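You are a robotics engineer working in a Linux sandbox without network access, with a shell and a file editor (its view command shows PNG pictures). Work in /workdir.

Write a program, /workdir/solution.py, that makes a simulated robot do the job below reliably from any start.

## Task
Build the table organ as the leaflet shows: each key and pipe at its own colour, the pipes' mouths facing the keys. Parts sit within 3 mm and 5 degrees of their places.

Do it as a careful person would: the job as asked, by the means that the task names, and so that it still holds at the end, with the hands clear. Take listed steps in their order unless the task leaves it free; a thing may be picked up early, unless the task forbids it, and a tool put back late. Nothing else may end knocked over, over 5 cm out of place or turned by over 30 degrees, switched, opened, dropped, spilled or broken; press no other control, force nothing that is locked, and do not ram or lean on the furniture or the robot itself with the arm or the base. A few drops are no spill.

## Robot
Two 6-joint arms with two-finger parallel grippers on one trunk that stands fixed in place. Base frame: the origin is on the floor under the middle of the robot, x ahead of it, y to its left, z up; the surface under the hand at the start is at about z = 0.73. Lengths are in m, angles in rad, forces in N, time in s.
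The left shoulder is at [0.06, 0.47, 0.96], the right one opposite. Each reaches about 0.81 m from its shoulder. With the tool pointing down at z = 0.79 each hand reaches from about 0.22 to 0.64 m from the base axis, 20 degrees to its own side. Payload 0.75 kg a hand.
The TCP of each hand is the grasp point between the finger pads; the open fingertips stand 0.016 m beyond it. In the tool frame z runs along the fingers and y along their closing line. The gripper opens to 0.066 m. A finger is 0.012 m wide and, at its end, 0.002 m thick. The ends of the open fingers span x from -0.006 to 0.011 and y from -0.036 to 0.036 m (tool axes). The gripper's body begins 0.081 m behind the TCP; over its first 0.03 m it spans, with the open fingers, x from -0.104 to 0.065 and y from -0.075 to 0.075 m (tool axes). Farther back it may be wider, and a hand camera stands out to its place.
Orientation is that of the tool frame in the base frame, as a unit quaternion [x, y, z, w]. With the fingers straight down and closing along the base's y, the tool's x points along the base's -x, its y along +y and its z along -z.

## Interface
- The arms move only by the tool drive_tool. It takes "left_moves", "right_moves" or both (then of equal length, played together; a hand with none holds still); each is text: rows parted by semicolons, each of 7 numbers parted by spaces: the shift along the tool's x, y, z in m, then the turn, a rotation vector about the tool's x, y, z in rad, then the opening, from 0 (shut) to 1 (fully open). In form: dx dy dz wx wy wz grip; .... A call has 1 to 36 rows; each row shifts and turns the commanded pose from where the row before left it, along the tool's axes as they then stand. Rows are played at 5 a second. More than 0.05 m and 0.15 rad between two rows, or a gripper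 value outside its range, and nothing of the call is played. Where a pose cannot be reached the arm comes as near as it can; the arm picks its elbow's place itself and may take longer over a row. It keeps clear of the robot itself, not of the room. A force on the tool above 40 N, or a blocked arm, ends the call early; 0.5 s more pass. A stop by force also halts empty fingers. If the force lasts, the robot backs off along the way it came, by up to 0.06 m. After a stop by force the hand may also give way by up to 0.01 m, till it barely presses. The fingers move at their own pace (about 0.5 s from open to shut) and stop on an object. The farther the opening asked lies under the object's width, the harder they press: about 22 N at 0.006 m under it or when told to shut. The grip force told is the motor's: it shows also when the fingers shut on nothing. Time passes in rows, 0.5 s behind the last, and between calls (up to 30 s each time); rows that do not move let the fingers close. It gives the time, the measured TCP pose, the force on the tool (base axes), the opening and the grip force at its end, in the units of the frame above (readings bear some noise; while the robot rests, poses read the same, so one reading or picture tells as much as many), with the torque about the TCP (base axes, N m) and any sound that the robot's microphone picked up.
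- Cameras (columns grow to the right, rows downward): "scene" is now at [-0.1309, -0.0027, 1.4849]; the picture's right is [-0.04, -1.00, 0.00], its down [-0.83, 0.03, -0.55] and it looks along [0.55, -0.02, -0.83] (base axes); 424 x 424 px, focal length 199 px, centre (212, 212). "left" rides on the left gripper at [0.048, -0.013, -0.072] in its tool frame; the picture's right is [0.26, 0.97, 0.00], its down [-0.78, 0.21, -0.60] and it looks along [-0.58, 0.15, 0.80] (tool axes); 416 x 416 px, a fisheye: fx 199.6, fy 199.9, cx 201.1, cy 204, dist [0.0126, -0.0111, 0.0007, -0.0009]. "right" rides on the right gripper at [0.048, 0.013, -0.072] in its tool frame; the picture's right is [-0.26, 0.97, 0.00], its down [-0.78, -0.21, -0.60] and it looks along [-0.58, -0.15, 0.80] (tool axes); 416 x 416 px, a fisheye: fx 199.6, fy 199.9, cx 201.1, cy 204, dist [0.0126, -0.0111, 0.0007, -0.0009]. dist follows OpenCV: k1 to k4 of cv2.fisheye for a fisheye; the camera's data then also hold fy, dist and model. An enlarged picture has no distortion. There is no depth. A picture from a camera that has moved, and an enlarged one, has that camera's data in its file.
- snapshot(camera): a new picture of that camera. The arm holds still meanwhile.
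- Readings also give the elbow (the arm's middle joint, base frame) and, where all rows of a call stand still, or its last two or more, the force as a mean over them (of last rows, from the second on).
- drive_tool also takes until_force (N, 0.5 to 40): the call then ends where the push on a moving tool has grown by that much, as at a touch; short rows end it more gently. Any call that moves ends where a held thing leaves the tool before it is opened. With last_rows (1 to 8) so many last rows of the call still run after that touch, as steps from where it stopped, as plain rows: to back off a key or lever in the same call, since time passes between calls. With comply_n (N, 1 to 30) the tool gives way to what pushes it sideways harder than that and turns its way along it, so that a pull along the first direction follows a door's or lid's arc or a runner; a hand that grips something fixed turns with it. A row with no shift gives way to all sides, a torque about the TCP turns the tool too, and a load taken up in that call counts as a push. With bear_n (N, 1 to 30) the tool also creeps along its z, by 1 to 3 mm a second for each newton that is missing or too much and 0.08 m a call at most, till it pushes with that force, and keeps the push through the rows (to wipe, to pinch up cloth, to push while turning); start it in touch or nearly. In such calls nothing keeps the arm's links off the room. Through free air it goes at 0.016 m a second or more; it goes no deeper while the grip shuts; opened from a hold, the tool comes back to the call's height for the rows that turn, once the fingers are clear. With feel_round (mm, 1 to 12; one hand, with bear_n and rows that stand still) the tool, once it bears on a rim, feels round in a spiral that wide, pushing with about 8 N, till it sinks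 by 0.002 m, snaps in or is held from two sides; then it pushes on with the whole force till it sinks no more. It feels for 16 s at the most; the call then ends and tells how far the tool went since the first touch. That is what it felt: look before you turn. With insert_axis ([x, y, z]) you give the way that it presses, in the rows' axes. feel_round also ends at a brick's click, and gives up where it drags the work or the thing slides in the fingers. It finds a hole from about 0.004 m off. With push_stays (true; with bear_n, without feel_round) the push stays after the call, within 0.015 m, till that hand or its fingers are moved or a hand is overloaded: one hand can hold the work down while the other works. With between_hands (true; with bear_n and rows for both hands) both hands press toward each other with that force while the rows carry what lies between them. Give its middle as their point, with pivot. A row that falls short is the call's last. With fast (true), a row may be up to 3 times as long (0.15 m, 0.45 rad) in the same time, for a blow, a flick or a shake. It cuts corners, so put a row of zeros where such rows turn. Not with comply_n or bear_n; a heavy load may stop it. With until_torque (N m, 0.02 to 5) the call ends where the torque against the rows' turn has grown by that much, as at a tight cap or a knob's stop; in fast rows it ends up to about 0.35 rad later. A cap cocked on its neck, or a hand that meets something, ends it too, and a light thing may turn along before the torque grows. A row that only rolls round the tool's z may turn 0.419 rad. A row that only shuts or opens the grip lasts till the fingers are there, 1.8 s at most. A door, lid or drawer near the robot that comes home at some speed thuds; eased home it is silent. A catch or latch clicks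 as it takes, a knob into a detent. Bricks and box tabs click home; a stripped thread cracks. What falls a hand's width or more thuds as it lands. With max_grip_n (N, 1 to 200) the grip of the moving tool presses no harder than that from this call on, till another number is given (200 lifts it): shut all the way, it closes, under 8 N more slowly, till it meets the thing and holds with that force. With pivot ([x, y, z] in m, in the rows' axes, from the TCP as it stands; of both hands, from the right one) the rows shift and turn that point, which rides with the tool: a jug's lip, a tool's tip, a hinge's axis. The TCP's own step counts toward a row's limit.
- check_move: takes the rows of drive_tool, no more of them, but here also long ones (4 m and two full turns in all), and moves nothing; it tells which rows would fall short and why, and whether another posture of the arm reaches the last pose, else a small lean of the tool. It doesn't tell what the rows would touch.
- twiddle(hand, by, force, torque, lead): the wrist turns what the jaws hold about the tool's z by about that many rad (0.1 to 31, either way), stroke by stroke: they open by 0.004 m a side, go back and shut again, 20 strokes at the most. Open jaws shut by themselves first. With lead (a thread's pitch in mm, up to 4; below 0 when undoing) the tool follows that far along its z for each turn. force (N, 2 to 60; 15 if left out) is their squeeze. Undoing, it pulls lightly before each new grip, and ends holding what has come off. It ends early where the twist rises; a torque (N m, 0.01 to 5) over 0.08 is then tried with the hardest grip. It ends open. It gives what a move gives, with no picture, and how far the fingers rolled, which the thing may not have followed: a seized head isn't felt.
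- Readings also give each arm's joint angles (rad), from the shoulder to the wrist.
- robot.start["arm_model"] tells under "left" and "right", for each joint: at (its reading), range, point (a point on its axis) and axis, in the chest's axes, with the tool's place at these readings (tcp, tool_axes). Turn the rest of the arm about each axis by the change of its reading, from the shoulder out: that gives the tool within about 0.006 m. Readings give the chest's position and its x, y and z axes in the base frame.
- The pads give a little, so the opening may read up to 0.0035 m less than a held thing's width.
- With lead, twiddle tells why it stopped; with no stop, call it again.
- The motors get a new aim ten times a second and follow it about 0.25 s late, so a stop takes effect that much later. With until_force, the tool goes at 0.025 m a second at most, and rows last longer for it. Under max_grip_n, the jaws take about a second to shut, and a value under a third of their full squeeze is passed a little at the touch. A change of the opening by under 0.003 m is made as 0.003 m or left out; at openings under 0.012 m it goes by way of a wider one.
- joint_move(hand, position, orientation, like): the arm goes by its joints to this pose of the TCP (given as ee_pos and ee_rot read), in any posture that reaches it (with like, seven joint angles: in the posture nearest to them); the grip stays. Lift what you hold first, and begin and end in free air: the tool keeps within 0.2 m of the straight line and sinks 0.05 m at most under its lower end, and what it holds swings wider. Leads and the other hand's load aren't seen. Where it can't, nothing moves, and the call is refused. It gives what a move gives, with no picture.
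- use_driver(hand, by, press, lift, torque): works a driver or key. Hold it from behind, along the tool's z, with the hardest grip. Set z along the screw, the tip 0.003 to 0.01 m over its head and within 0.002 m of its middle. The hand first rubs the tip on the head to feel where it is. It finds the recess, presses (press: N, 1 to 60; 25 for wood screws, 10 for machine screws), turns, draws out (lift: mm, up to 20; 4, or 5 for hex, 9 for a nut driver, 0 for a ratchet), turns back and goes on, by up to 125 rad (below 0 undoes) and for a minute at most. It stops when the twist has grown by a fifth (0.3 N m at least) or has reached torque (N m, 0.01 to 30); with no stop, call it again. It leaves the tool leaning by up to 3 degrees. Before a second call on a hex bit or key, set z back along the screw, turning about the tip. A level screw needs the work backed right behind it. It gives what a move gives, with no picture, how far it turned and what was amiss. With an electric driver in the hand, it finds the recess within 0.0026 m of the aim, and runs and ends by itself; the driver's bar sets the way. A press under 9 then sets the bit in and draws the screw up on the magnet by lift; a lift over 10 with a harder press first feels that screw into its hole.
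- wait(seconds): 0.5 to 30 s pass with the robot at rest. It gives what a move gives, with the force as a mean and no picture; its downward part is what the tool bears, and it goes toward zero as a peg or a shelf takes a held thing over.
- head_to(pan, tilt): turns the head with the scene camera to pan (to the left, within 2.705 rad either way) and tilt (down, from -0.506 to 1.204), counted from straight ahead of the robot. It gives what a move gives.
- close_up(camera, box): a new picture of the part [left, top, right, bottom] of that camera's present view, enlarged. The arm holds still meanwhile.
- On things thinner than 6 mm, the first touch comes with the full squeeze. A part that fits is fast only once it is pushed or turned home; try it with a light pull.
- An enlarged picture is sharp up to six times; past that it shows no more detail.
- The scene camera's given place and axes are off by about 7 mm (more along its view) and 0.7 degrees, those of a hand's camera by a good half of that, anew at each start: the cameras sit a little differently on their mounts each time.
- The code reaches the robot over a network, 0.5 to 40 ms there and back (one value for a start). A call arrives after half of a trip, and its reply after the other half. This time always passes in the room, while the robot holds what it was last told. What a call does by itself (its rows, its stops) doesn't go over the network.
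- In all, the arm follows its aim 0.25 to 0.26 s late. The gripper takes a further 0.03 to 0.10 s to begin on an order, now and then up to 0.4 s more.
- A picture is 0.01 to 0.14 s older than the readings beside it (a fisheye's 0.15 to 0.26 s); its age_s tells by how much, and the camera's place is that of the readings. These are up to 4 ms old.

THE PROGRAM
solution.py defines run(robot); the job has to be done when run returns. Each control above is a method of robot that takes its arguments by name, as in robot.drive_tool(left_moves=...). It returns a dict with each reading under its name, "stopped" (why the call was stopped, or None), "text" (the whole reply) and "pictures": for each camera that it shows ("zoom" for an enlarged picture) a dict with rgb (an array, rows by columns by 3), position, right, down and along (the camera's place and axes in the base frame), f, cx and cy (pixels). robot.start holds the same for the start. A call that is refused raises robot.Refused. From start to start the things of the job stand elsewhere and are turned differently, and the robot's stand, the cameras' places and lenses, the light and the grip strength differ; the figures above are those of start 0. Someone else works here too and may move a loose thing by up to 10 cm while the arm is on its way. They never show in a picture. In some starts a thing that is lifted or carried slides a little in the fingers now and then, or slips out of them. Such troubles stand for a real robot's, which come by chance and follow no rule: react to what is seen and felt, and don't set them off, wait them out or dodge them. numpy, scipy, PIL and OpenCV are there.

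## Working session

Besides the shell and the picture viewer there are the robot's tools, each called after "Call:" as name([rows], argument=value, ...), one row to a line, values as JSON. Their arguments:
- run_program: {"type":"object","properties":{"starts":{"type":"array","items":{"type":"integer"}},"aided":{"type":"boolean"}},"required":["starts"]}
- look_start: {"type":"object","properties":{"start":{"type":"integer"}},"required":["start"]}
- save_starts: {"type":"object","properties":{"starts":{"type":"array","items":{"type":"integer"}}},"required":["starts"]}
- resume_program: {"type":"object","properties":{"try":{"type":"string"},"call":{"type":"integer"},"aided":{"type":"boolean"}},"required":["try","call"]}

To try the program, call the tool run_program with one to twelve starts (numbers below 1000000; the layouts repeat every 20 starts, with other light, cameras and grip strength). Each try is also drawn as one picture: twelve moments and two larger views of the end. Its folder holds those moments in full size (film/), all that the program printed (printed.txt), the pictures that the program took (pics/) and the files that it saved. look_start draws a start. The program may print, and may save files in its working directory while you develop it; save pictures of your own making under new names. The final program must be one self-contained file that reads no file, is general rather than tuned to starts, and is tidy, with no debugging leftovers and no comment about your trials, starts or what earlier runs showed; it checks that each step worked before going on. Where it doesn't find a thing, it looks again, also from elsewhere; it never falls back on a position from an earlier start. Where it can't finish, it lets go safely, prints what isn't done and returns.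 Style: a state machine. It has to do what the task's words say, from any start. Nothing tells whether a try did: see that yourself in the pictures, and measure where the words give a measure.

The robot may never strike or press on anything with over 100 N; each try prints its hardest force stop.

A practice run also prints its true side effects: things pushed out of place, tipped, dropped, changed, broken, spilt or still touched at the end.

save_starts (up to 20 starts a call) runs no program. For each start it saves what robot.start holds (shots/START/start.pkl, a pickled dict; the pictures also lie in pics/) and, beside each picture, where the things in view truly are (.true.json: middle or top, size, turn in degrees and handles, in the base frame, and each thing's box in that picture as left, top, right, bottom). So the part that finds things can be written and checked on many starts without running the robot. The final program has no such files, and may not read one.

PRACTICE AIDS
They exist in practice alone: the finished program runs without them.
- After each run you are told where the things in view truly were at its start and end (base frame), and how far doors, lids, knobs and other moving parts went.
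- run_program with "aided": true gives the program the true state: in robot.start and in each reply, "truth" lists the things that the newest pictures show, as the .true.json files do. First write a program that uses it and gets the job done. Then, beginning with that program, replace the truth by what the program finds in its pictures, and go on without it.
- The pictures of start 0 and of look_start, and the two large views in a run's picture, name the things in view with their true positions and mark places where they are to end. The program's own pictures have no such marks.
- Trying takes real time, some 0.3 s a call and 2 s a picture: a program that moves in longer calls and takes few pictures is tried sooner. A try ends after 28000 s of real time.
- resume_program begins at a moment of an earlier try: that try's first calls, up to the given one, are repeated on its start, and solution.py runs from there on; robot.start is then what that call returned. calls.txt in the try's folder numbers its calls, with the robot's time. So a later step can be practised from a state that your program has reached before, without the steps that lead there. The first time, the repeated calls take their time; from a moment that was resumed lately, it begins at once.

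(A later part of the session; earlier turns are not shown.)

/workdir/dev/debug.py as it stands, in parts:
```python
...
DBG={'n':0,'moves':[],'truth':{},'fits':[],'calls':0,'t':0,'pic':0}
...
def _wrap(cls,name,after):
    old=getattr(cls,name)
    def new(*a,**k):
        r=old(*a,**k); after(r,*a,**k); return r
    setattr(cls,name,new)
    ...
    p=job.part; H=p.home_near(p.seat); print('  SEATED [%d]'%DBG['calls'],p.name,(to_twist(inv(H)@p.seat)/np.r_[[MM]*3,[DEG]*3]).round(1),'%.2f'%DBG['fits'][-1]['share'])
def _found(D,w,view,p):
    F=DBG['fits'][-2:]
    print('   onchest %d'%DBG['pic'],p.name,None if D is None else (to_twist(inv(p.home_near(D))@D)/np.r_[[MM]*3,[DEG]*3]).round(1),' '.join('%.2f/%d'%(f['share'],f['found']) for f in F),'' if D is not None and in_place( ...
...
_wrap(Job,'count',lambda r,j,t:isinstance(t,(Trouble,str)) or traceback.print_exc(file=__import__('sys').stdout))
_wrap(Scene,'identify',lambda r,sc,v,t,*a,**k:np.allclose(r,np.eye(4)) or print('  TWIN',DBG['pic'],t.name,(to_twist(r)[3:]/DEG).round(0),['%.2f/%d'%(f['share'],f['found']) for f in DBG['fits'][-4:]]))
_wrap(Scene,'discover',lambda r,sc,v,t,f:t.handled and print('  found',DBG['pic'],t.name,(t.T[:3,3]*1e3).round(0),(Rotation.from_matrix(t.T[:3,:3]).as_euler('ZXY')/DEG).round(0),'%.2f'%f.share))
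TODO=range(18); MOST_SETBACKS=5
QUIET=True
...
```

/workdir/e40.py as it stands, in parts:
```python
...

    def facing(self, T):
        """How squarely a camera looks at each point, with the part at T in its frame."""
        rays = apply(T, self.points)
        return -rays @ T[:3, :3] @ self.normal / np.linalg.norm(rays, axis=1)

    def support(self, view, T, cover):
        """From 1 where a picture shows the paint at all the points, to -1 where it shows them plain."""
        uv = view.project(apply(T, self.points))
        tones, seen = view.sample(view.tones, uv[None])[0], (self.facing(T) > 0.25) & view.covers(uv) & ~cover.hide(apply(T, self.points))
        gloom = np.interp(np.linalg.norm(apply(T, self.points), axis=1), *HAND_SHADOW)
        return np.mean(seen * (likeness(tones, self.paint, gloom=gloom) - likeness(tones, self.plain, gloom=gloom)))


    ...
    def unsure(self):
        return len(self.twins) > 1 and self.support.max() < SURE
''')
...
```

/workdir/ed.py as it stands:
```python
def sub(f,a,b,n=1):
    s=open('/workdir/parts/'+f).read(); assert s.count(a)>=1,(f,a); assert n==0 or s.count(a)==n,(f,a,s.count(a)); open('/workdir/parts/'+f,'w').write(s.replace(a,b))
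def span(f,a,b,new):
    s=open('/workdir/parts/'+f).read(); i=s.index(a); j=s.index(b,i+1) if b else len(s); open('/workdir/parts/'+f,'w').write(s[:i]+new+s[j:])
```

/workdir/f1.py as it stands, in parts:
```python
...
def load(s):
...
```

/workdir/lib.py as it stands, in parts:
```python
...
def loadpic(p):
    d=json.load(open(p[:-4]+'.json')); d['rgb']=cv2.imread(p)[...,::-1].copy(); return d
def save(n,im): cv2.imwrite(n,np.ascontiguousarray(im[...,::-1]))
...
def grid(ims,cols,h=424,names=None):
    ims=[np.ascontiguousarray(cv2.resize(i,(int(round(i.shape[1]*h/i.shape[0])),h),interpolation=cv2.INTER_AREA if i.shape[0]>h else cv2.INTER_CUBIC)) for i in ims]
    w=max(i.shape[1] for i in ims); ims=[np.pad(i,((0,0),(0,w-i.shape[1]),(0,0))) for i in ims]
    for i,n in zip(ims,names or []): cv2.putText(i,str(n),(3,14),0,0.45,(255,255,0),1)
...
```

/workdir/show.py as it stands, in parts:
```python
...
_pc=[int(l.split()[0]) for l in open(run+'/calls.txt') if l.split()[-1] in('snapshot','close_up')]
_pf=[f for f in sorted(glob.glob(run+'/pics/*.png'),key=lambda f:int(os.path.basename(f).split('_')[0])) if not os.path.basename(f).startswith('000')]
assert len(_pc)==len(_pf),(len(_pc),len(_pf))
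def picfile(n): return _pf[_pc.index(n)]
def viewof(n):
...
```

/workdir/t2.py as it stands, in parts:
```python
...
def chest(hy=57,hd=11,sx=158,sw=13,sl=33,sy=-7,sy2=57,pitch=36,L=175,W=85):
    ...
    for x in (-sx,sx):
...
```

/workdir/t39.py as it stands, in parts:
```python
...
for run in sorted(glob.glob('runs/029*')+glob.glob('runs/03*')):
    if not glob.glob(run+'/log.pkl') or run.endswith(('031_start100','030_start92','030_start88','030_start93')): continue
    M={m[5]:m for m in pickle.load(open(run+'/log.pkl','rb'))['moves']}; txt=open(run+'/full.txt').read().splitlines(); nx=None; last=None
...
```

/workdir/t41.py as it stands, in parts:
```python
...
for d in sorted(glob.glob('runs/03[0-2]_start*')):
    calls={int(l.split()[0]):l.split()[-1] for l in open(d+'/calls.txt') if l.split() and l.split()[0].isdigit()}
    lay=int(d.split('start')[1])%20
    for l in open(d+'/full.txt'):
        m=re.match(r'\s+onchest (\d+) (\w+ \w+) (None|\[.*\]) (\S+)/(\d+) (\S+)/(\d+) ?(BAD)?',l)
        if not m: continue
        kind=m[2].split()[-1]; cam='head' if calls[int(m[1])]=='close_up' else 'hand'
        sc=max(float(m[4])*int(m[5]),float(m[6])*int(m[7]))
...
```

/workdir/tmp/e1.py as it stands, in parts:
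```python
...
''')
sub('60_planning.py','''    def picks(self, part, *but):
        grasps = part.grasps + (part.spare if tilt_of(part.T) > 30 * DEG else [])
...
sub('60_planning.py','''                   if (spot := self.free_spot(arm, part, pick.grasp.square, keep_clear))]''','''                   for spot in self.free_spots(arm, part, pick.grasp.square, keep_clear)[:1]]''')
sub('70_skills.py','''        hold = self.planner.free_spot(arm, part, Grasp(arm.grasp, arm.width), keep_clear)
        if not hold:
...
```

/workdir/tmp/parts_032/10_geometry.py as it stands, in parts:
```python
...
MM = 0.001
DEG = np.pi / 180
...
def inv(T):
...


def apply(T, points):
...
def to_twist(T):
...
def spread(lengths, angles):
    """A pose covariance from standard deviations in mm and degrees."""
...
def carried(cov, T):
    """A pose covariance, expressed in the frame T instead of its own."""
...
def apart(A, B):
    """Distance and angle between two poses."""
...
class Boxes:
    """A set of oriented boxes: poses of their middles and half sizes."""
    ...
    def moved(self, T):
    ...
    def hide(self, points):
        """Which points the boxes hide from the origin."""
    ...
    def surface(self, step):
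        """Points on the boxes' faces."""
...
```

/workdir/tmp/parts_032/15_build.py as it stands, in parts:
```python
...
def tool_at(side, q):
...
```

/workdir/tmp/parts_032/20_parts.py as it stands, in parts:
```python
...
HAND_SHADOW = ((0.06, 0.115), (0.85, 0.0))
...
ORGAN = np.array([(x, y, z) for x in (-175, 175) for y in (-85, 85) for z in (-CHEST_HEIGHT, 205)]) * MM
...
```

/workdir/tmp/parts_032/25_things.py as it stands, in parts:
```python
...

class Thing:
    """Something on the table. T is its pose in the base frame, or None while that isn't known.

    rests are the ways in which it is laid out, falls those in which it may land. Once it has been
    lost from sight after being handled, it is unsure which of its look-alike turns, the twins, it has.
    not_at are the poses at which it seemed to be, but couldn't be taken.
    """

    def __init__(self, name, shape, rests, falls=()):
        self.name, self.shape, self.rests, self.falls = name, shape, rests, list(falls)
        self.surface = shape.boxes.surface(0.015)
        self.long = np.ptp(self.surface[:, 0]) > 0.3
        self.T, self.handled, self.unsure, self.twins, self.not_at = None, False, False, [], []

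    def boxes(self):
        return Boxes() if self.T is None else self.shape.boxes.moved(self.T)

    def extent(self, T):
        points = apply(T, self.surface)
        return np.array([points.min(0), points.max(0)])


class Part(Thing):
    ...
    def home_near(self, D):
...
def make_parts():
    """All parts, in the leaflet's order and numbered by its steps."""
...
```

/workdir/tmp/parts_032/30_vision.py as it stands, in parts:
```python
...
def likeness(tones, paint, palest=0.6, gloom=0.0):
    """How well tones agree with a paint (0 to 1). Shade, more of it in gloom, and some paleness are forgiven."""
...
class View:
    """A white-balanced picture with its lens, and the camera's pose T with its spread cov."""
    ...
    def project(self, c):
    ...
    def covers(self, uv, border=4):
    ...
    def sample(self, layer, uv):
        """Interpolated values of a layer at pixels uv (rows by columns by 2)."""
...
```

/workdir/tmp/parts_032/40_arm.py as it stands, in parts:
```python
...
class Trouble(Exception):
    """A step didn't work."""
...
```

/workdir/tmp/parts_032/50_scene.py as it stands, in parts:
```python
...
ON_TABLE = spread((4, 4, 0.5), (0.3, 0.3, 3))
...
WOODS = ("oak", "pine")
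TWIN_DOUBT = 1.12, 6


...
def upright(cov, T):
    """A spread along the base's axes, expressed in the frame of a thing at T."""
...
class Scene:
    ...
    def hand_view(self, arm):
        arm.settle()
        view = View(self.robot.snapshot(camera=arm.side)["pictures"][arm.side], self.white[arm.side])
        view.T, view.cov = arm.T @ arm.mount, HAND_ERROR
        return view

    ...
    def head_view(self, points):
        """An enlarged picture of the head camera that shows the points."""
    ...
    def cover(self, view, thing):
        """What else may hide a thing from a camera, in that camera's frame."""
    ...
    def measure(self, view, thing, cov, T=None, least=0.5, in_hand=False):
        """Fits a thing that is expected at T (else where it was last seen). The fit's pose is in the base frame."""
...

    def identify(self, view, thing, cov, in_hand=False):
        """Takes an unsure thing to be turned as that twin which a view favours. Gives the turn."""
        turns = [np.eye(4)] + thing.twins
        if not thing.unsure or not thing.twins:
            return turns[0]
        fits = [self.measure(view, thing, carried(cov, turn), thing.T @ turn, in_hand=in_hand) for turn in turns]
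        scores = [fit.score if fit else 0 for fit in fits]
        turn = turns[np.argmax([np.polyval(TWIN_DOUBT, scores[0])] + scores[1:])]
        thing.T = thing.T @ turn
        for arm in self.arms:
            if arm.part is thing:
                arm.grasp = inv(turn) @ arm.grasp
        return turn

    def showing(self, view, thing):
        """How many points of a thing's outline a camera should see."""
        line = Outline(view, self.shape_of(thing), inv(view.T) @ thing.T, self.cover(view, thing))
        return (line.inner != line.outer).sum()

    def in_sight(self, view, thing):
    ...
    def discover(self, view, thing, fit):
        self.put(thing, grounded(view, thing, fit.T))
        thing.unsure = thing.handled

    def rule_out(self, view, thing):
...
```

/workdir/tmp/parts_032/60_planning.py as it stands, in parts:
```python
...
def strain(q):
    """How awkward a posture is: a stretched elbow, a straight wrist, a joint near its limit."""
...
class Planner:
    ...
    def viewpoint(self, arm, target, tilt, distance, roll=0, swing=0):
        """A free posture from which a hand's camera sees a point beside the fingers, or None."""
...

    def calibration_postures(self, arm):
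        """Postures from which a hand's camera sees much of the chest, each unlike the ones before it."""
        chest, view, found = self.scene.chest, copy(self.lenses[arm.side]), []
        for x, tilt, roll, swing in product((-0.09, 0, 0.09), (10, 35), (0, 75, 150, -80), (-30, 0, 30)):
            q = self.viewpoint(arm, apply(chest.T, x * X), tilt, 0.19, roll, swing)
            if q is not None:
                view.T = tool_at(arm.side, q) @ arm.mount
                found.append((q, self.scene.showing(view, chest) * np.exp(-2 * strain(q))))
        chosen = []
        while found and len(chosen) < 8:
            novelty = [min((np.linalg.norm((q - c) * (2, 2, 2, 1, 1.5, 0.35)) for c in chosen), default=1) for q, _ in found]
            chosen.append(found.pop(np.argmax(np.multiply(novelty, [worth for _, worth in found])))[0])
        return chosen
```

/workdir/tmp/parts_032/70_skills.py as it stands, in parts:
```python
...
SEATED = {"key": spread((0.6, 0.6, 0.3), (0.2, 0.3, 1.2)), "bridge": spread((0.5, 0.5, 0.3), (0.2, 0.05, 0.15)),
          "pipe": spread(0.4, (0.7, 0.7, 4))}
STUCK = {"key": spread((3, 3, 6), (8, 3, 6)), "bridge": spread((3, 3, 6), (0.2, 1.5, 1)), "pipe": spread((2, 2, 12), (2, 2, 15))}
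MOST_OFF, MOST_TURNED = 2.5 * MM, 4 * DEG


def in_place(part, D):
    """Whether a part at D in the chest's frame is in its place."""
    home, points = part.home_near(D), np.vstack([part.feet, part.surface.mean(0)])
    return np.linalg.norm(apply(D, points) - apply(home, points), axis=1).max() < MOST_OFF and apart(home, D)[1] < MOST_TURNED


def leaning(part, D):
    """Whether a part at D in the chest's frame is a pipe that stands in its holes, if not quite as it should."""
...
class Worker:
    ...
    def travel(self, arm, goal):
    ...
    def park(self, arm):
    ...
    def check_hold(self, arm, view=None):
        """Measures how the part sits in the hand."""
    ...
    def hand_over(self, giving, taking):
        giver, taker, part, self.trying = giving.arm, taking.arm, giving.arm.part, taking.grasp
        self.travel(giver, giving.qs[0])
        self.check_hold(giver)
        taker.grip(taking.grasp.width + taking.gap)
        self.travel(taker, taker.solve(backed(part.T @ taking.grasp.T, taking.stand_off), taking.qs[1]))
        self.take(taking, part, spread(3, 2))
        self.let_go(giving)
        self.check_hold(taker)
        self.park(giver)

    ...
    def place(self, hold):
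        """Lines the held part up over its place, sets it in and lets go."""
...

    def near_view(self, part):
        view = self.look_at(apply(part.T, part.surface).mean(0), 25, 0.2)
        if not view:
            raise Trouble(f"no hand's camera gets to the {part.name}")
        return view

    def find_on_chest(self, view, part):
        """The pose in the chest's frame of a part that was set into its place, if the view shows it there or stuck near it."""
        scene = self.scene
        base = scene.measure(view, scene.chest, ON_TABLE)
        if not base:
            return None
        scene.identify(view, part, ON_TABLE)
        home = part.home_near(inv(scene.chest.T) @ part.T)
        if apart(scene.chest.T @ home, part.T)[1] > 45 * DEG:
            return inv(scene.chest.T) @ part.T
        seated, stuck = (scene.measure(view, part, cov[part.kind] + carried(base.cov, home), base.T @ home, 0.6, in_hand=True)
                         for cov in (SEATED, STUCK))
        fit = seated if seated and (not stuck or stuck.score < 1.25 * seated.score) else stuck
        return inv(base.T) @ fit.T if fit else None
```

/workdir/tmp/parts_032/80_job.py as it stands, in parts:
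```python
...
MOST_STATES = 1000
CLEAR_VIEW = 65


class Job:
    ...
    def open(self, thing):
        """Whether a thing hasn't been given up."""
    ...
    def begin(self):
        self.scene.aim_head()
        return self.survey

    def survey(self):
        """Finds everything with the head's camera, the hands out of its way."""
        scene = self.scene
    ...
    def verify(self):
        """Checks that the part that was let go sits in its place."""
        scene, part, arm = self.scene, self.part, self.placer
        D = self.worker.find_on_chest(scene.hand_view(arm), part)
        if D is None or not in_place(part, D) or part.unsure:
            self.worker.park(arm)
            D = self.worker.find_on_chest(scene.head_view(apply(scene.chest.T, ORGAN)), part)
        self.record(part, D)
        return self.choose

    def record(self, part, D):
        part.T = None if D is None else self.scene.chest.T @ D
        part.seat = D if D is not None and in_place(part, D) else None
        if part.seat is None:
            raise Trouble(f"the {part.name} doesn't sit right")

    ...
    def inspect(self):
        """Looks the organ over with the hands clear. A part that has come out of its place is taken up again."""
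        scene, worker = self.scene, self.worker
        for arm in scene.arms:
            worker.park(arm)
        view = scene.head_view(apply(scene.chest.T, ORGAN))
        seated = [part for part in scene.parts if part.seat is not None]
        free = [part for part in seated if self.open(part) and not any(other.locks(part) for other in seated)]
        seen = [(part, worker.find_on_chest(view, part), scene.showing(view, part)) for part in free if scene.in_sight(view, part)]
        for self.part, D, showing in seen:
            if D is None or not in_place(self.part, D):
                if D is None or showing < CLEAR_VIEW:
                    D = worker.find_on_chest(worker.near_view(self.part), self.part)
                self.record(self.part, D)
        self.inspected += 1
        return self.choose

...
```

```bash
cd /workdir && python e40.py && sed -i '1i SURE = 0.3\n\n' parts/25_things.py && cat > t43.py <<'P'
exec(open('lib.py').read())
import os,collections
TH={t.name:t for t in make_parts()}
R=collections.defaultdict(list); rng=np.random.default_rng(0)
for run in sorted(glob.glob('runs/03[12]_start*')):
    txt=open(run+'/full.txt').read()
    L=pickle.load(open(run+'/log.pkl','rb'))
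    pc=[int(l.split()[0]) for l in open(run+'/calls.txt') if l.split()[-1] in('snapshot','close_up')]
    pf=[f for f in sorted(glob.glob(run+'/pics/*.png'),key=lambda f:int(os.path.basename(f).split('_')[0])) if not os.path.basename(f).startswith('000')]
    by=collections.defaultdict(dict)
    for f in L['fits']:
        if f['name'] in TH and TH[f['name']].kind!='bridge' and f['ok'] and f['share']>.6 and 'found' and (' found' not in txt or not any(l.startswith('  found') and f['name'] in l for l in txt.splitlines())): by[f['pic']][f['name']]=f
    for pic in by:
        if rng.random()>.45: continue
        fn=pf[pc.index(pic)]; cam=os.path.basename(fn)[:-4].split('_')[1]; cam='scene' if cam=='zoom' else cam
        if cam=='scene' and pc.index(pic)>1 and pc[pc.index(pic)-1]==pic-1 and pc[pc.index(pic)-2]==pic-2: continue
        v=View(loadpic(fn),L['fits'][0]['white'][cam])
        for n,f in by[pic].items():
            p=TH[n]; cover=Boxes(*f['cover'])
            for k,turn in enumerate(p.twins):
                T=f['T']@turn; s=p.front.support(v,T,cover)
                vis=np.mean((p.front.facing(T)>.25)&v.covers(v.project(apply(T,p.front.points)))&~cover.hide(apply(T,p.front.points)))
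                if vis>0: R[(p.kind,cam=='scene',k==0)].append((s,vis,run[5:],pic,n))
for k in sorted(R):
    a=np.array([r[:2] for r in R[k]]); m=a[:,1]>.45
    print(k,len(a),'all',np.percentile(a[:,0],[0,1,5,25,50,75,95,99,100]).round(2),'| vis',m.sum(),np.percentile(a[m,0],[0,1,5,25,50,75,95,99,100]).round(2))
    print('   ',[(round(r[0],2),round(r[1],2),)+r[2:] for r in sorted(R[k],key=lambda r:r[0] if k[2] else -r[0])[:4]])
P
OMP_NUM_THREADS=1 python t43.py
```

```text
('key', False, False) 837 all [-0.99 -0.97 -0.94 -0.91 -0.85 -0.65 -0.05  0.16  0.94] | vis 771 [-0.99 -0.97 -0.94 -0.91 -0.86 -0.73 -0.18  0.24  0.94]
    [(np.float64(0.94), np.float64(1.0), '031_start109', 198, 'red key'), (np.float64(0.66), np.float64(1.0), '031_start109', 647, 'pink key'), (np.float64(0.65), np.float64(1.0), '032_start134', 524, 'teal key'), (np.float64(0.56), np.float64(1.0), '031_start109', 651, 'pink key')]
('key', False, True) 869 all [-0.99 -0.79 -0.42  0.73  0.91  0.96  0.99  0.99  1.  ] | vis 853 [-0.99 -0.79 -0.43  0.74  0.91  0.96  0.99  0.99  1.  ]
    [(np.float64(-0.99), np.float64(1.0), '032_start158', 453, 'teal key'), (np.float64(-0.99), np.float64(1.0), '032_start158', 457, 'teal key'), (np.float64(-0.96), np.float64(1.0), '032_start134', 265, 'red key'), (np.float64(-0.95), np.float64(1.0), '032_start134', 270, 'red key')]
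('key', True, False) 110 all [-0.99 -0.99 -0.98 -0.97 -0.95 -0.94 -0.9  -0.89 -0.89] | vis 110 [-0.99 -0.99 -0.98 -0.97 -0.95 -0.94 -0.9  -0.89 -0.89]
    [(np.float64(-0.89), np.float64(1.0), '031_start108', 472, 'red key'), (np.float64(-0.89), np.float64(1.0), '031_start108', 281, 'orange key'), (np.float64(-0.9), np.float64(1.0), '031_start109', 671, 'yellow key'), (np.float64(-0.9), np.float64(1.0), '031_start109', 413, 'yellow key')]
('key', True, True) 110 all [0.89 0.9  0.92 0.97 0.97 0.98 0.99 0.99 0.99] | vis 110 [0.89 0.9  0.92 0.97 0.97 0.98 0.99 0.99 0.99]
    [(np.float64(0.89), np.float64(1.0), '031_start108', 472, 'pink key'), (np.float64(0.9), np.float64(1.0), '031_start114', 790, 'pink key'), (np.float64(0.9), np.float64(1.0), '031_start100', 572, 'pink key'), (np.float64(0.91), np.float64(1.0), '032_start158', 609, 'pink key')]
('pipe', False, False) 732 all [-1.   -0.98 -0.92 -0.75 -0.49 -0.31 -0.02  0.04  0.16] | vis 715 [-1.   -0.98 -0.92 -0.75 -0.5  -0.34 -0.02  0.02  0.16]
    [(np.float64(0.16), np.float64(0.58), '031_start118', 1031, 'purple pipe'), (np.float64(0.13), np.float64(0.58), '031_start118', 1040, 'purple pipe'), (np.float64(0.07), np.float64(0.5), '032_start129', 1365, 'yellow pipe'), (np.float64(0.06), np.float64(0.5), '032_start129', 1328, 'yellow pipe')]
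('pipe', False, True) 328 all [-0.72 -0.57 -0.4  -0.14 -0.02  0.43  0.82  0.95  0.96] | vis 324 [-0.72 -0.58 -0.4  -0.15 -0.02  0.43  0.83  0.95  0.96]
    [(np.float64(-0.72), np.float64(0.75), '032_start105', 986, 'red pipe'), (np.float64(-0.64), np.float64(1.0), '032_start131', 1483, 'blue pipe'), (np.float64(-0.59), np.float64(1.0), '031_start102', 991, 'yellow pipe'), (np.float64(-0.59), np.float64(1.0), '032_start131', 1488, 'blue pipe')]
('pipe', True, False) 63 all [-1.   -1.   -0.94 -0.78 -0.48 -0.33  0.01  0.03  0.04] | vis 62 [-1.   -1.   -0.94 -0.78 -0.53 -0.33  0.01  0.03  0.04]
    [(np.float64(0.04), np.float64(0.5), '031_start114', 1341, 'yellow pipe'), (np.float64(0.02), np.float64(0.5), '032_start138', 1092, 'yellow pipe'), (np.float64(0.01), np.float64(0.5), '031_start118', 1003, 'yellow pipe'), (np.float64(0.01), np.float64(0.5), '032_start134', 1249, 'yellow pipe')]
('pipe', True, True) 107 all [0.48 0.53 0.56 0.61 0.69 0.84 0.95 0.97 0.97] | vis 107 [0.48 0.53 0.56 0.61 0.69 0.84 0.95 0.97 0.97]
    [(np.float64(0.48), np.float64(1.0), '032_start105', 1317, 'orange pipe'), (np.float64(0.53), np.float64(1.0), '032_start104', 1437, 'teal pipe'), (np.float64(0.53), np.float64(1.0), '031_start112', 1437, 'yellow pipe'), (np.float64(0.53), np.float64(1.0), '031_start101', 1333, 'orange pipe')]
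```

```bash
cd /workdir && cat > t44.py <<'P'
import sys
A=sys.argv[1:]; ims=[];names=[]
for a in A:
    r,n,nm=a.split(':'); n=int(n); sys.argv=['',r]
    exec(open('show.py').read().split("if __name__")[0])
    v=viewof(n); f=[f for f in L['fits'] if f['pic']==n and nm in f['name'] and f['ok']][-1]; p=TH[f['name']]
    uv=v.project(apply(f['T'],p.surface)); c=(uv.max(0)+uv.min(0))/2; r=max(30,np.abs(uv-c).max()*1.2)
    im=np.asarray(v.picture['rgb']); M=np.array([[200/r,0,200-c[0]*200/r],[0,200/r,200-c[1]*200/r]])
    im=cv2.warpAffine(im,M,(400,400),flags=cv2.INTER_CUBIC)
    for q in v.project(apply(f['T'],p.front.points)): cv2.circle(im,tuple((M@np.r_[q,1]).round().astype(int)),2,(0,255,0),-1)
    for q in uv: cv2.circle(im,tuple((M@np.r_[q,1]).round().astype(int)),1,(255,0,255),-1)
    ims.append(im); names.append(a+' %.2f f%.2f'%(f['share'],p.front.facing(f['T']).mean()))
save('tmp/show.png',grid(ims,3,400,names))
P
python t44.py 32.158:453:teal 32.134:265:red 31.109:198:red 32.105:986:red 32.131:1483:blue 31.102:991:yellow
```

```text
(no output)
```

View /workdir/tmp/show.png

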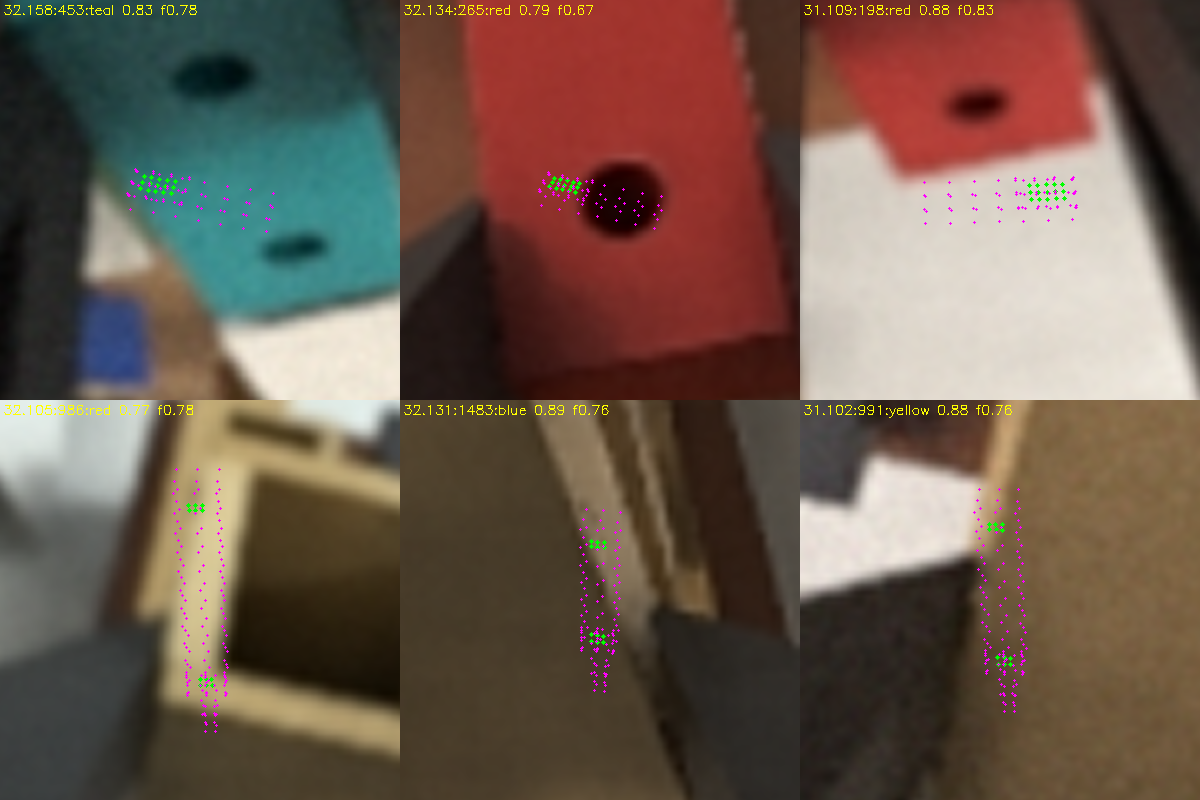

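```bash
cd /workdir && python - <<'P'
s=open('t43.py').read()
s=s.replace("    by=collections.defaultdict(dict)\n    for f in L['fits']:\n","    by=collections.defaultdict(dict); snaps={int(l.split()[0]) for l in open(run+'/calls.txt') if l.split()[-1]=='snapshot'}\n    for f in L['fits']:\n        if f['cam'][2,3]>1.4 and f['cam'][0,3]<0 and f['pic'] in snaps: continue\n")
s=s.replace("(round(r[0],2),round(r[1],2),)","('%.2f %.2f'%r[:2],)")
open('t43.py','w').write(s)
s=open('t44.py').read()
s=s.replace("and f['ok']]","and f['ok'] and (f['cam'][0,3]>0 or 'zoom' in picfile(n))]")
open('t44.py','w').write(s)
P
OMP_NUM_THREADS=1 python t43.py
```

```text
('key', False, False) 880 all [-0.99 -0.97 -0.95 -0.91 -0.86 -0.75 -0.49 -0.13  0.02] | vis 873 [-0.99 -0.97 -0.95 -0.91 -0.87 -0.76 -0.51 -0.24  0.02]
    [('0.02 1.00', '032_start134', 492, 'teal key'), ('-0.02 0.13', '031_start100', 345, 'blue key'), ('-0.03 0.20', '031_start100', 349, 'blue key'), ('-0.03 0.20', '031_start100', 358, 'blue key')]
('key', False, True) 878 all [0.36 0.5  0.65 0.86 0.94 0.97 0.99 0.99 1.  ] | vis 877 [0.36 0.5  0.66 0.86 0.94 0.97 0.99 0.99 1.  ]
    [('0.36 1.00', '032_start110', 180, 'red key'), ('0.37 1.00', '032_start120', 245, 'green key'), ('0.37 1.00', '032_start110', 185, 'red key'), ('0.40 0.40', '031_start107', 204, 'orange key')]
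('key', True, False) 110 all [-0.99 -0.99 -0.98 -0.97 -0.95 -0.94 -0.9  -0.89 -0.89] | vis 110 [-0.99 -0.99 -0.98 -0.97 -0.95 -0.94 -0.9  -0.89 -0.89]
    [('-0.89 1.00', '031_start108', 472, 'red key'), ('-0.89 1.00', '031_start108', 281, 'orange key'), ('-0.90 1.00', '031_start109', 671, 'yellow key'), ('-0.90 1.00', '031_start109', 413, 'yellow key')]
('key', True, True) 110 all [0.89 0.9  0.92 0.97 0.97 0.98 0.99 0.99 0.99] | vis 110 [0.89 0.9  0.92 0.97 0.97 0.98 0.99 0.99 0.99]
    [('0.89 1.00', '031_start108', 472, 'pink key'), ('0.90 1.00', '031_start114', 790, 'pink key'), ('0.90 1.00', '031_start100', 572, 'pink key'), ('0.91 1.00', '032_start158', 609, 'pink key')]
('pipe', False, False) 936 all [-1.   -0.98 -0.92 -0.75 -0.54 -0.4  -0.17 -0.01  0.07] | vis 933 [-1.   -0.98 -0.92 -0.75 -0.55 -0.4  -0.17 -0.01  0.07]
    [('0.07 0.50', '032_start129', 1365, 'yellow pipe'), ('0.06 0.50', '032_start129', 1328, 'yellow pipe'), ('0.06 0.50', '032_start129', 1369, 'yellow pipe'), ('0.05 0.50', '032_start129', 1391, 'yellow pipe')]
('pipe', False, True) 133 all [-0.12  0.2   0.3   0.44  0.5   0.74  0.88  0.96  0.96] | vis 133 [-0.12  0.2   0.3   0.44  0.5   0.74  0.88  0.96  0.96]
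    [('-0.12 0.50', '031_start113', 804, 'yellow pipe'), ('0.20 0.50', '032_start104', 947, 'orange pipe'), ('0.20 0.50', '031_start111', 1058, 'yellow pipe'), ('0.23 0.50', '032_start105', 780, 'green pipe')]
('pipe', True, False) 63 all [-1.   -1.   -0.94 -0.78 -0.48 -0.33  0.01  0.03  0.04] | vis 62 [-1.   -1.   -0.94 -0.78 -0.53 -0.33  0.01  0.03  0.04]
    [('0.04 0.50', '031_start114', 1341, 'yellow pipe'), ('0.02 0.50', '032_start138', 1092, 'yellow pipe'), ('0.01 0.50', '031_start118', 1003, 'yellow pipe'), ('0.01 0.50', '032_start134', 1249, 'yellow pipe')]
('pipe', True, True) 107 all [0.48 0.53 0.56 0.61 0.69 0.84 0.95 0.97 0.97] | vis 107 [0.48 0.53 0.56 0.61 0.69 0.84 0.95 0.97 0.97]
    [('0.48 1.00', '032_start105', 1317, 'orange pipe'), ('0.53 1.00', '032_start104', 1437, 'teal pipe'), ('0.53 1.00', '031_start112', 1437, 'yellow pipe'), ('0.53 1.00', '031_start101', 1333, 'orange pipe')]
```

```bash
cd /workdir && cat > e41.py <<'P'
exec(open('ed.py').read())
span('25_things.py','    def facing(self, T):','class Thing:','''    def facing(self, T, cover):
        """How squarely a camera sees each point, with the part at T in its frame."""
        rays = apply(T, self.points)
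        return -rays @ T[:3, :3] @ self.normal / np.linalg.norm(rays, axis=1) * ~cover.hide(rays)

    def support(self, view, T, cover):
        """From 1 where a picture shows the paint at all the points, to -1 where it shows them plain."""
        rays = apply(T, self.points)
        uv, gloom = view.project(rays), np.interp(np.linalg.norm(rays, axis=1), *HAND_SHADOW)
        painted, plain = (likeness(view.sample(view.tones, uv[None])[0], paint, gloom=gloom) for paint in (self.paint, self.plain))
        support = np.mean((painted - plain) * (self.facing(T, cover) > 0.25) * view.covers(uv))
        return support if abs(support) > SURE / 2 else 0.0


''')
sub('25_things.py','self.support.max() < SURE','self.support[0] < SURE')
span('50_scene.py','    def identify(self','    def showing(self','''    def identify(self, view, thing, cov, in_hand=False):
        """Looks for the front of an unsure thing, and takes it to be turned as the best supported twin. Gives the turn."""
        fits = [(fit, turn) for turn in (thing.twins if thing.unsure else ())
                if (fit := self.measure(view, thing, carried(cov, turn), thing.T @ turn, in_hand=in_hand))]
        if not fits:
            return np.eye(4)
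        fit, fitted = max(fits, key=lambda pair: pair[0].score)
        seen_at, cover = inv(view.T) @ fit.T @ inv(fitted), self.cover(view, thing)
        support = thing.support + [thing.front.support(view, seen_at @ turn, cover) for turn in thing.twins]
        order = np.argsort(-support, kind="stable")
        turn = thing.twins[order[0]]
        thing.T, thing.support, thing.twins = thing.T @ turn, support[order], [inv(turn) @ thing.twins[k] for k in order]
        for arm in self.arms:
            if arm.part is thing:
                arm.grasp = inv(turn) @ arm.grasp
        return turn

''')
sub('50_scene.py','TWIN_DOUBT = 1.12, 6\n','')
sub('50_scene.py','''        thing.unsure = thing.handled
''','''        if thing.handled:
            thing.support = np.zeros(len(thing.twins))
            self.identify(view, thing, spread(1.5, 1))
''')
sub('60_planning.py','''    def calibration_postures(self''','''    def lookout(self, part):
        """The arm and the posture from which a hand's camera best faces a part's front, wherever that may be; or None."""
        poses = [part.T @ turn for turn, support in zip(part.twins, part.support) if support >= part.support[0]]
        solids, options = self.scene.solids(part, *self.scene.arms), []
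        for arm, tilt, swing in product(self.scene.arms, (-55, 10, 35, 55), (0, -45, 45, -90, 90)):
            q = self.viewpoint(arm, apply(part.T, part.surface.mean(0)), tilt, 0.2, swing=swing)
            if q is not None:
                eye = inv(tool_at(arm.side, q) @ arm.mount)
                facing = max(part.front.facing(eye @ T, solids.moved(eye)).mean() for T in poses)
                options.append((min(facing, 0.7) - 0.1 * strain(q), arm, q))
        return max(options, key=lambda option: option[0])[1:] if options else None

    def calibration_postures(self''')
sub('70_skills.py','''    """Whether a part at D in the chest's frame is in its place."""
    home,''','''    """Whether a part at D in the chest's frame is in its place. D is None for a part that wasn't seen."""
    if D is None:
        return False
    home,''')
sub('70_skills.py','MOST_OFF, MOST_TURNED = 2.5 * MM, 4 * DEG\n','MOST_OFF, MOST_TURNED = 2.5 * MM, 4 * DEG\nCLEAR_VIEW = 60\n')
sub('80_job.py','CLEAR_VIEW = 65\n','')
s=open('parts/70_skills.py').read()
s=s[:s.index('    def near_view(self')]+'''    def near_view(self, part):
        """A picture of a part's front from a hand's camera."""
        for arm in self.scene.arms:
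            self.park(arm)
        lookout = self.planner.lookout(part)
        if not lookout:
            raise Trouble(f"no hand's camera gets to the {part.name}")
        self.travel(*lookout)
        return self.scene.hand_view(lookout[0])

    def examine(self, part):
        """Looks at an unsure part from near by, for as long as that tells more about which way round it lies."""
        for _ in part.twins:
            before = part.support
            self.scene.identify(self.near_view(part), part, upright(ON_TABLE, part.T))
            if not part.unsure or np.array_equal(before, part.support):
                break

    def find_on_chest(self, view, part):
        """How clearly a view shows a part in its place or stuck near it, and its pose in the chest's frame or None."""
        scene = self.scene
        base = scene.measure(view, scene.chest, ON_TABLE)
        if not base:
            return 0, None
        scene.identify(view, part, ON_TABLE)
        home = part.home_near(inv(scene.chest.T) @ part.T)
        if apart(scene.chest.T @ home, part.T)[1] > 45 * DEG:
            return np.inf, inv(scene.chest.T) @ part.T
        seated, stuck = (scene.measure(view, part, cov[part.kind] + carried(base.cov, home), base.T @ home, 0.6, in_hand=True)
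                         for cov in (SEATED, STUCK))
        fit = seated if seated and (not stuck or stuck.score < 1.25 * seated.score) else stuck
        return (fit.score, inv(base.T) @ fit.T) if fit else (0, None)

    def confirm(self, part, clarity, D):
        """A part's pose on the chest as the head's camera found it or, where that leaves doubt, as a clearer view does."""
        if part.unsure or clarity < CLEAR_VIEW and not in_place(part, D):
            clarity, D = max((clarity, D), self.find_on_chest(self.near_view(part), part), key=lambda sighting: sighting[0])
        return D
'''
open('parts/70_skills.py','w').write(s)
sub('70_skills.py','''        self.check_hold(giver)
        taker.grip''','''        self.check_hold(giver)
        if apart(part.T, giving.T)[1] > 45 * DEG:
            raise Trouble(f"the {part.name} is held the wrong way round")
        taker.grip''')
span('80_job.py','        scene, part, arm = self.scene, self.part, self.placer','        self.record(part, D)','''        scene, worker, part = self.scene, self.worker, self.part
        _, D = worker.find_on_chest(scene.hand_view(self.placer), part)
        if part.unsure or not in_place(part, D):
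            worker.park(self.placer)
            D = worker.confirm(part, *worker.find_on_chest(scene.head_view(apply(scene.chest.T, ORGAN)), part))
''')
sub('80_job.py','D if D is not None and in_place(part, D) else None','D if in_place(part, D) else None')
span('80_job.py','        seen = [(part, worker.find','        self.inspected += 1','''        for self.part, sighting in [(part, worker.find_on_chest(view, part)) for part in free if scene.in_sight(view, part)]:
            if not in_place(self.part, sighting[1]):
                self.record(self.part, worker.confirm(self.part, *sighting))
''')
sub('80_job.py','''            return self.survey
        leans = leaning(''','''            return self.survey
        if part.unsure:
            self.worker.examine(part)
        leans = leaning(''')
s=open('dev/debug.py').read()
s=s.replace("def _found(D,w,view,p):\n","def _found(r,w,view,p):\n    D=r[1]\n").replace("(to_twist(r)[3:]/DEG).round(0),['%.2f/%d'%(f['share'],f['found']) for f in DBG['fits'][-4:]]","(to_twist(r)[3:]/DEG).round(0),t.support")
s=s.replace("(Rotation.from_matrix(t.T[:3,:3]).as_euler('ZXY')/DEG).round(0),'%.2f'%f.share)","(Rotation.from_matrix(t.T[:3,:3]).as_euler('ZXY')/DEG).round(0),'%.2f'%f.share,t.support)")
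s=s.replace("TODO=range(18); MOST","_wrap(Worker,'near_view',lambda v,w,p:print('  near',DBG['pic'],p.name,'facing %.2f'%p.front.facing(inv(v.T)@p.T,Boxes()).mean()))\n_wrap(Worker,'examine',lambda r,w,p:print('  examined',p.name,p.support))\nTODO=range(18); MOST")
open('dev/debug.py','w').write(s)
P
python e41.py; grep -n "look_at\|rule_out" parts/*.py; ./v2.sh 32 138 | head -40; cat mock.py | head -70 | cut -c1-220
```

```text
parts/50_scene.py:308:    def rule_out(self, view, thing):
parts/70_skills.py:77:    def look_at(self, target, tilt, distance, swings=(0, -45, 45, -90, 90)):
parts/70_skills.py:94:            view = scene.missing() and self.look_at(*look)
parts/70_skills.py:160:            self.scene.rule_out(self.scene.hand_view(arm), part)
parts/80_job.py:140:                scene.rule_out(view, part)
survey [13] missing ['key rail'] chest [511.13 -13.47] -176.2
calibrated [67] [array([-14., -10., 6., 22., -20., 33]), array([-7., -4., 2., 27., -34., -25])] [array([-1.3, 1.7, -0.3, 0.8, 1.6,
survey [70] missing [] chest [535.01 -12.31] -176.2
pull [70] R[170 56 -7] z[0 0 -1] x g7 c0.18 [-110.81 2]
aside [70] key rail L[0 0 25] z[0 -0.2 -1] x g16 c0.75
 closed [86] w31.4
 set down [99] [429.86 412.42 815.09]
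survey [106] missing [] chest [535.02 -12.3] -176.2
pull [106] R[170 56 -7] z[0 0 -1] x g7 c0.18 [-110.81 2]
aside [106] pipe rack L[0 0 28] z[0 0 -1] x g16 c0.00
 closed [124] w31.0
Setback: there is no room to put the pipe rack down.
Setback: there is no room to put the pipe rack down.
Setback: there is no room to put the pipe rack down.
Setback: there is no room to put the pipe rack down.
 set down [141] [462.01 526.7 825.08]
survey [147] missing [] chest [535.01 -12.29] -176.2
pull [147] R[170 56 -7] z[0 0 -1] x g7 c0.18 [-110.81 2]
Setback: no hand can reach the place of the red key.
survey [153] missing [] chest [535 -12.28] -176.2
pull [153] R[170 56 -7] z[0 0 -1] x g7 c0.18 [-110.81 2]
Setback: no hand can reach the place of the red key.
survey [159] missing [] chest [535.01 -12.28] -176.2
pull [159] R[170 56 -7] z[0 0 -1] x g7 c0.18 [-110.81 2]
Setback: no hand can reach the place of the red key.
survey [165] missing [] chest [535.01 -12.28] -176.2
pull [165] R[170 56 -7] z[0 0 -1] x g7 c0.18 [-110.81 2]
Setback: no hand can reach the place of the red key.
survey [171] missing [] chest [535 -12.28] -176.2
pull [171] R[170 56 -7] z[0 0 -1] x g7 c0.18 [-110.81 2]
Setback: no hand can reach the place of the red key.
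survey [177] missing [] chest [535 -12.3] -176.2
pull [177] R[170 56 -7] z[0 0 -1] x g7 c0.18 [-110.81 2]
Setback: no hand can reach the place of the orange key.
survey [183] missing [] chest [535.01 -12.29] -176.2
pull [183] R[170 56 -7] z[0 0 -1] x g7 c0.18 [-110.82 2.01]
Setback: no hand can reach the place of the orange key.
survey [189] missing [] chest [535 -12.3] -176.2
pull [189] R[170 56 -7] z[0 0 -1] x g7 c0.18 [-110.81 2]
Setback: no hand can reach the place of the orange key.
# kinematic stand-in for the robot: python mock.py [-v] [slip=p] [move=p] layout[:seed]...
exec(open('f2.py').read().split("if __name__")[0])
import io,contextlib,traceback
FRICTION=FRICTION*0; FRICTION_PER_LOAD=FRICTION*0; SAG_PER_LOAD=FRICTION*0; READING_STEP=0
OPT=dict(slip=0.,move=0.,lean=.1,jam=.05)
class Mock:
    class Refused(Exception): pass
    def __init__(s,n,seed):
        s.rng=np.random.default_rng(seed*100+n); w=world(n); s.W=w.scene; s.start=w.robot.start; s.calls=0; s.hits={}; s.events=[]
        s.q={a:np.array(s.start[a+'_joint angles'])[JOINTS] for a in SIDES}; s.w={a:.066 for a in SIDES}; s.held={a:None for a in SIDES}
        s.T={t.name:t for t in [s.W.chest,s.W.stand]+s.W.parts}; s.moved=False; s.order=[]
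        for p in s.W.parts:
            while p.T is None: s.scatter(p,np.array([.4,-.35]),.1,True)
    def ev(s,t): s.events.append(t); print('   ## %d %s'%(s.calls,t))
    def reply(s,stopped=None):
        s.calls+=1; r={'stopped':stopped,'text':''}
        for a in SIDES: r[a+'_joint angles']=np.insert(s.q[a],2,0); r[a+'_gripper_width']=s.w[a]
        return r
    def others(s,*but): return sum((t.boxes() for t in s.T.values() if t not in but),DECK)
    def scatter(s,p,xy,sd,rest=False):
        for k in range(3000):
            r=p.rests[0] if rest or p.kind!='pipe' and s.rng.random()<.35 else p.falls[s.rng.integers(len(p.falls))]
            yaw=yaw_of(p.T)+s.rng.normal(0,.3+k/300) if p.T is not None and p.kind=='bridge' else s.rng.uniform(-4,4)
            T=flat(*xy+s.rng.normal(0,sd*(1+k/100),2),TABLE,yaw)@r.T@shift(*-p.surface.mean(0)*(r.axis is Z)); P=apply(T,p.surface)
            if P[:,0].min()>.25 and P[:,0].max()<.72 and np.abs(P[:,1]).max()<.55 and s.others(p).clearance(P)>.002 and p.shape.boxes.moved(T).clearance(apply(s.W.chest.T,s.W.chest.surface))>0: p.T=T; return
    def setq(s,a,q):
        s.q[a]=q; T=tool_at(a,q); h=s.held[a]; o='left' if a=='right' else 'right'
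        if h and h[0].name=='chest':
            c=h[0]; hd=apply(h[1],FINGERTIP); st=(apply(T,FINGERTIP)-apply(c.T,hd))*[1,1,0]; s.W.put(c,trailed(c.T,hd,st))
        elif h: h[0].T=T@inv(h[1])
        mine=[h[0]] if h else []; pts=np.vstack([HAND_POINTS,finger_points(s.w[a])])
        for t in s.T.values():
            if t in mine or t.T is None: continue
            d=min(t.boxes().clearance(apply(T,pts),.01),t.boxes().clearance(np.linspace(*chain(a,q)[:2],11),.06)-LIMB_RADIUS)
            if t.name=='chest' and s.w[a]<.0185 and not h and abs(s.w[a]-.0176)<.001: d+=.012
            if h and h[0].name!='chest' and t.name not in('chest','pipe stand','pipe rack'): d=min(d,t.boxes().clearance(apply(h[0].T,h[0].surface),.01))
            if d<-.002: s.hit(a,t.name,d)
        d=arm_room(a,q,pts,arm_boxes(o,s.q[o],s.w[o])+FIXTURES+DECK,.01)
        if d<-.002: s.hit(a,'robot',d)
    def hit(s,a,n,d):
        k=(a,n,s.calls//10)
        if k not in s.hits: s.ev('HIT %s %s %.0f'%(a,n,d*1e3))
        s.hits[k]=d
    def slip(s,a):
        h=s.held[a]
        if h and h[0].name!='chest' and not all(s.held.values()) and h[0].T[2,3]>.77 and s.rng.random()<OPT['slip'] and sum('slip' in e for e in s.events)<3:
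            s.held[a]=None; s.w[a]=0.; s.scatter(h[0],apply(h[0].T,h[0].surface).mean(0)[:2],.025); s.ev('slip '+h[0].name); print('      lies at',apply(h[0].T,h[0].surface).mean(0).round(3),'in chest',apply(inv(s.W.ches
    def joint_move(s,hand,position,orientation,like):
        a,b=s.q[hand],np.array(like)[JOINTS]
        if not s.moved and s.rng.random()<OPT['move'] and np.abs(a-b).max()>.3:
            c=[t for t in s.T.values() if getattr(t,'seat',None) is None and getattr(t,'kind','')!='pipe' and t is not s.W.stand and not any(h and h[0] is t for h in s.held.values()) and not s.W.riders(t)]
            for k in range(200 if c else 0):
                t=c[s.rng.integers(len(c))]; T=shift(*s.rng.uniform(-.07,.07,2))@t.T@flat(0,0,0,s.rng.normal(0,.2)); P=apply(T,t.surface)
                if P[:,0].min()>.25 and P[:,0].max()<.74 and (s.others(t)+sum((arm_boxes(x,s.q[x],.066) for x in SIDES),arm_boxes(hand,b,.066))).clearance(P)>.012: t.T=T; s.moved=True; s.ev('moved '+t.name); break
        for t in np.linspace(0,1,int(np.abs(b-a).max()/.08)+2)[1:]: s.setq(hand,a+t*(b-a))
        return s.reply(s.slip(hand))
    def drive_tool(s,**k):
        (a,txt),=k.items(); a=a[:-6]; T=tool_at(a,s.q[a]); rows=[np.array(r.split(),float) for r in txt.split(';')]
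        if len(rows)>36 or any(np.linalg.norm(r[:3])>.05 or np.linalg.norm(r[3:6])>.15 for r in rows): raise s.Refused('rows')
        for r in rows:
            T=T@from_twist(r[:6]); qs=postures(a,T)
            if np.abs(r[:6]).max()>1e-5: s.setq(a,min(qs,key=lambda q:np.abs(q-s.q[a]).sum()))
            s.fingers(a,r[6]*FULL_OPENING)
        return s.reply(s.slip(a) if len(rows)>2 else None)
    def fingers(s,a,w):
        T=tool_at(a,s.q[a]); h=s.held[a]
        if h and w>s.w[a]:
            s.held[a]=None; s.w[a]=w; p=h[0]
            if p.name=='chest' or any(x and x[0] is p for x in s.held.values()): return
            D=inv(s.W.chest.T)@p.T; H=p.home_near(D); m=apply(D,p.feet)-apply(H,p.feet)
```

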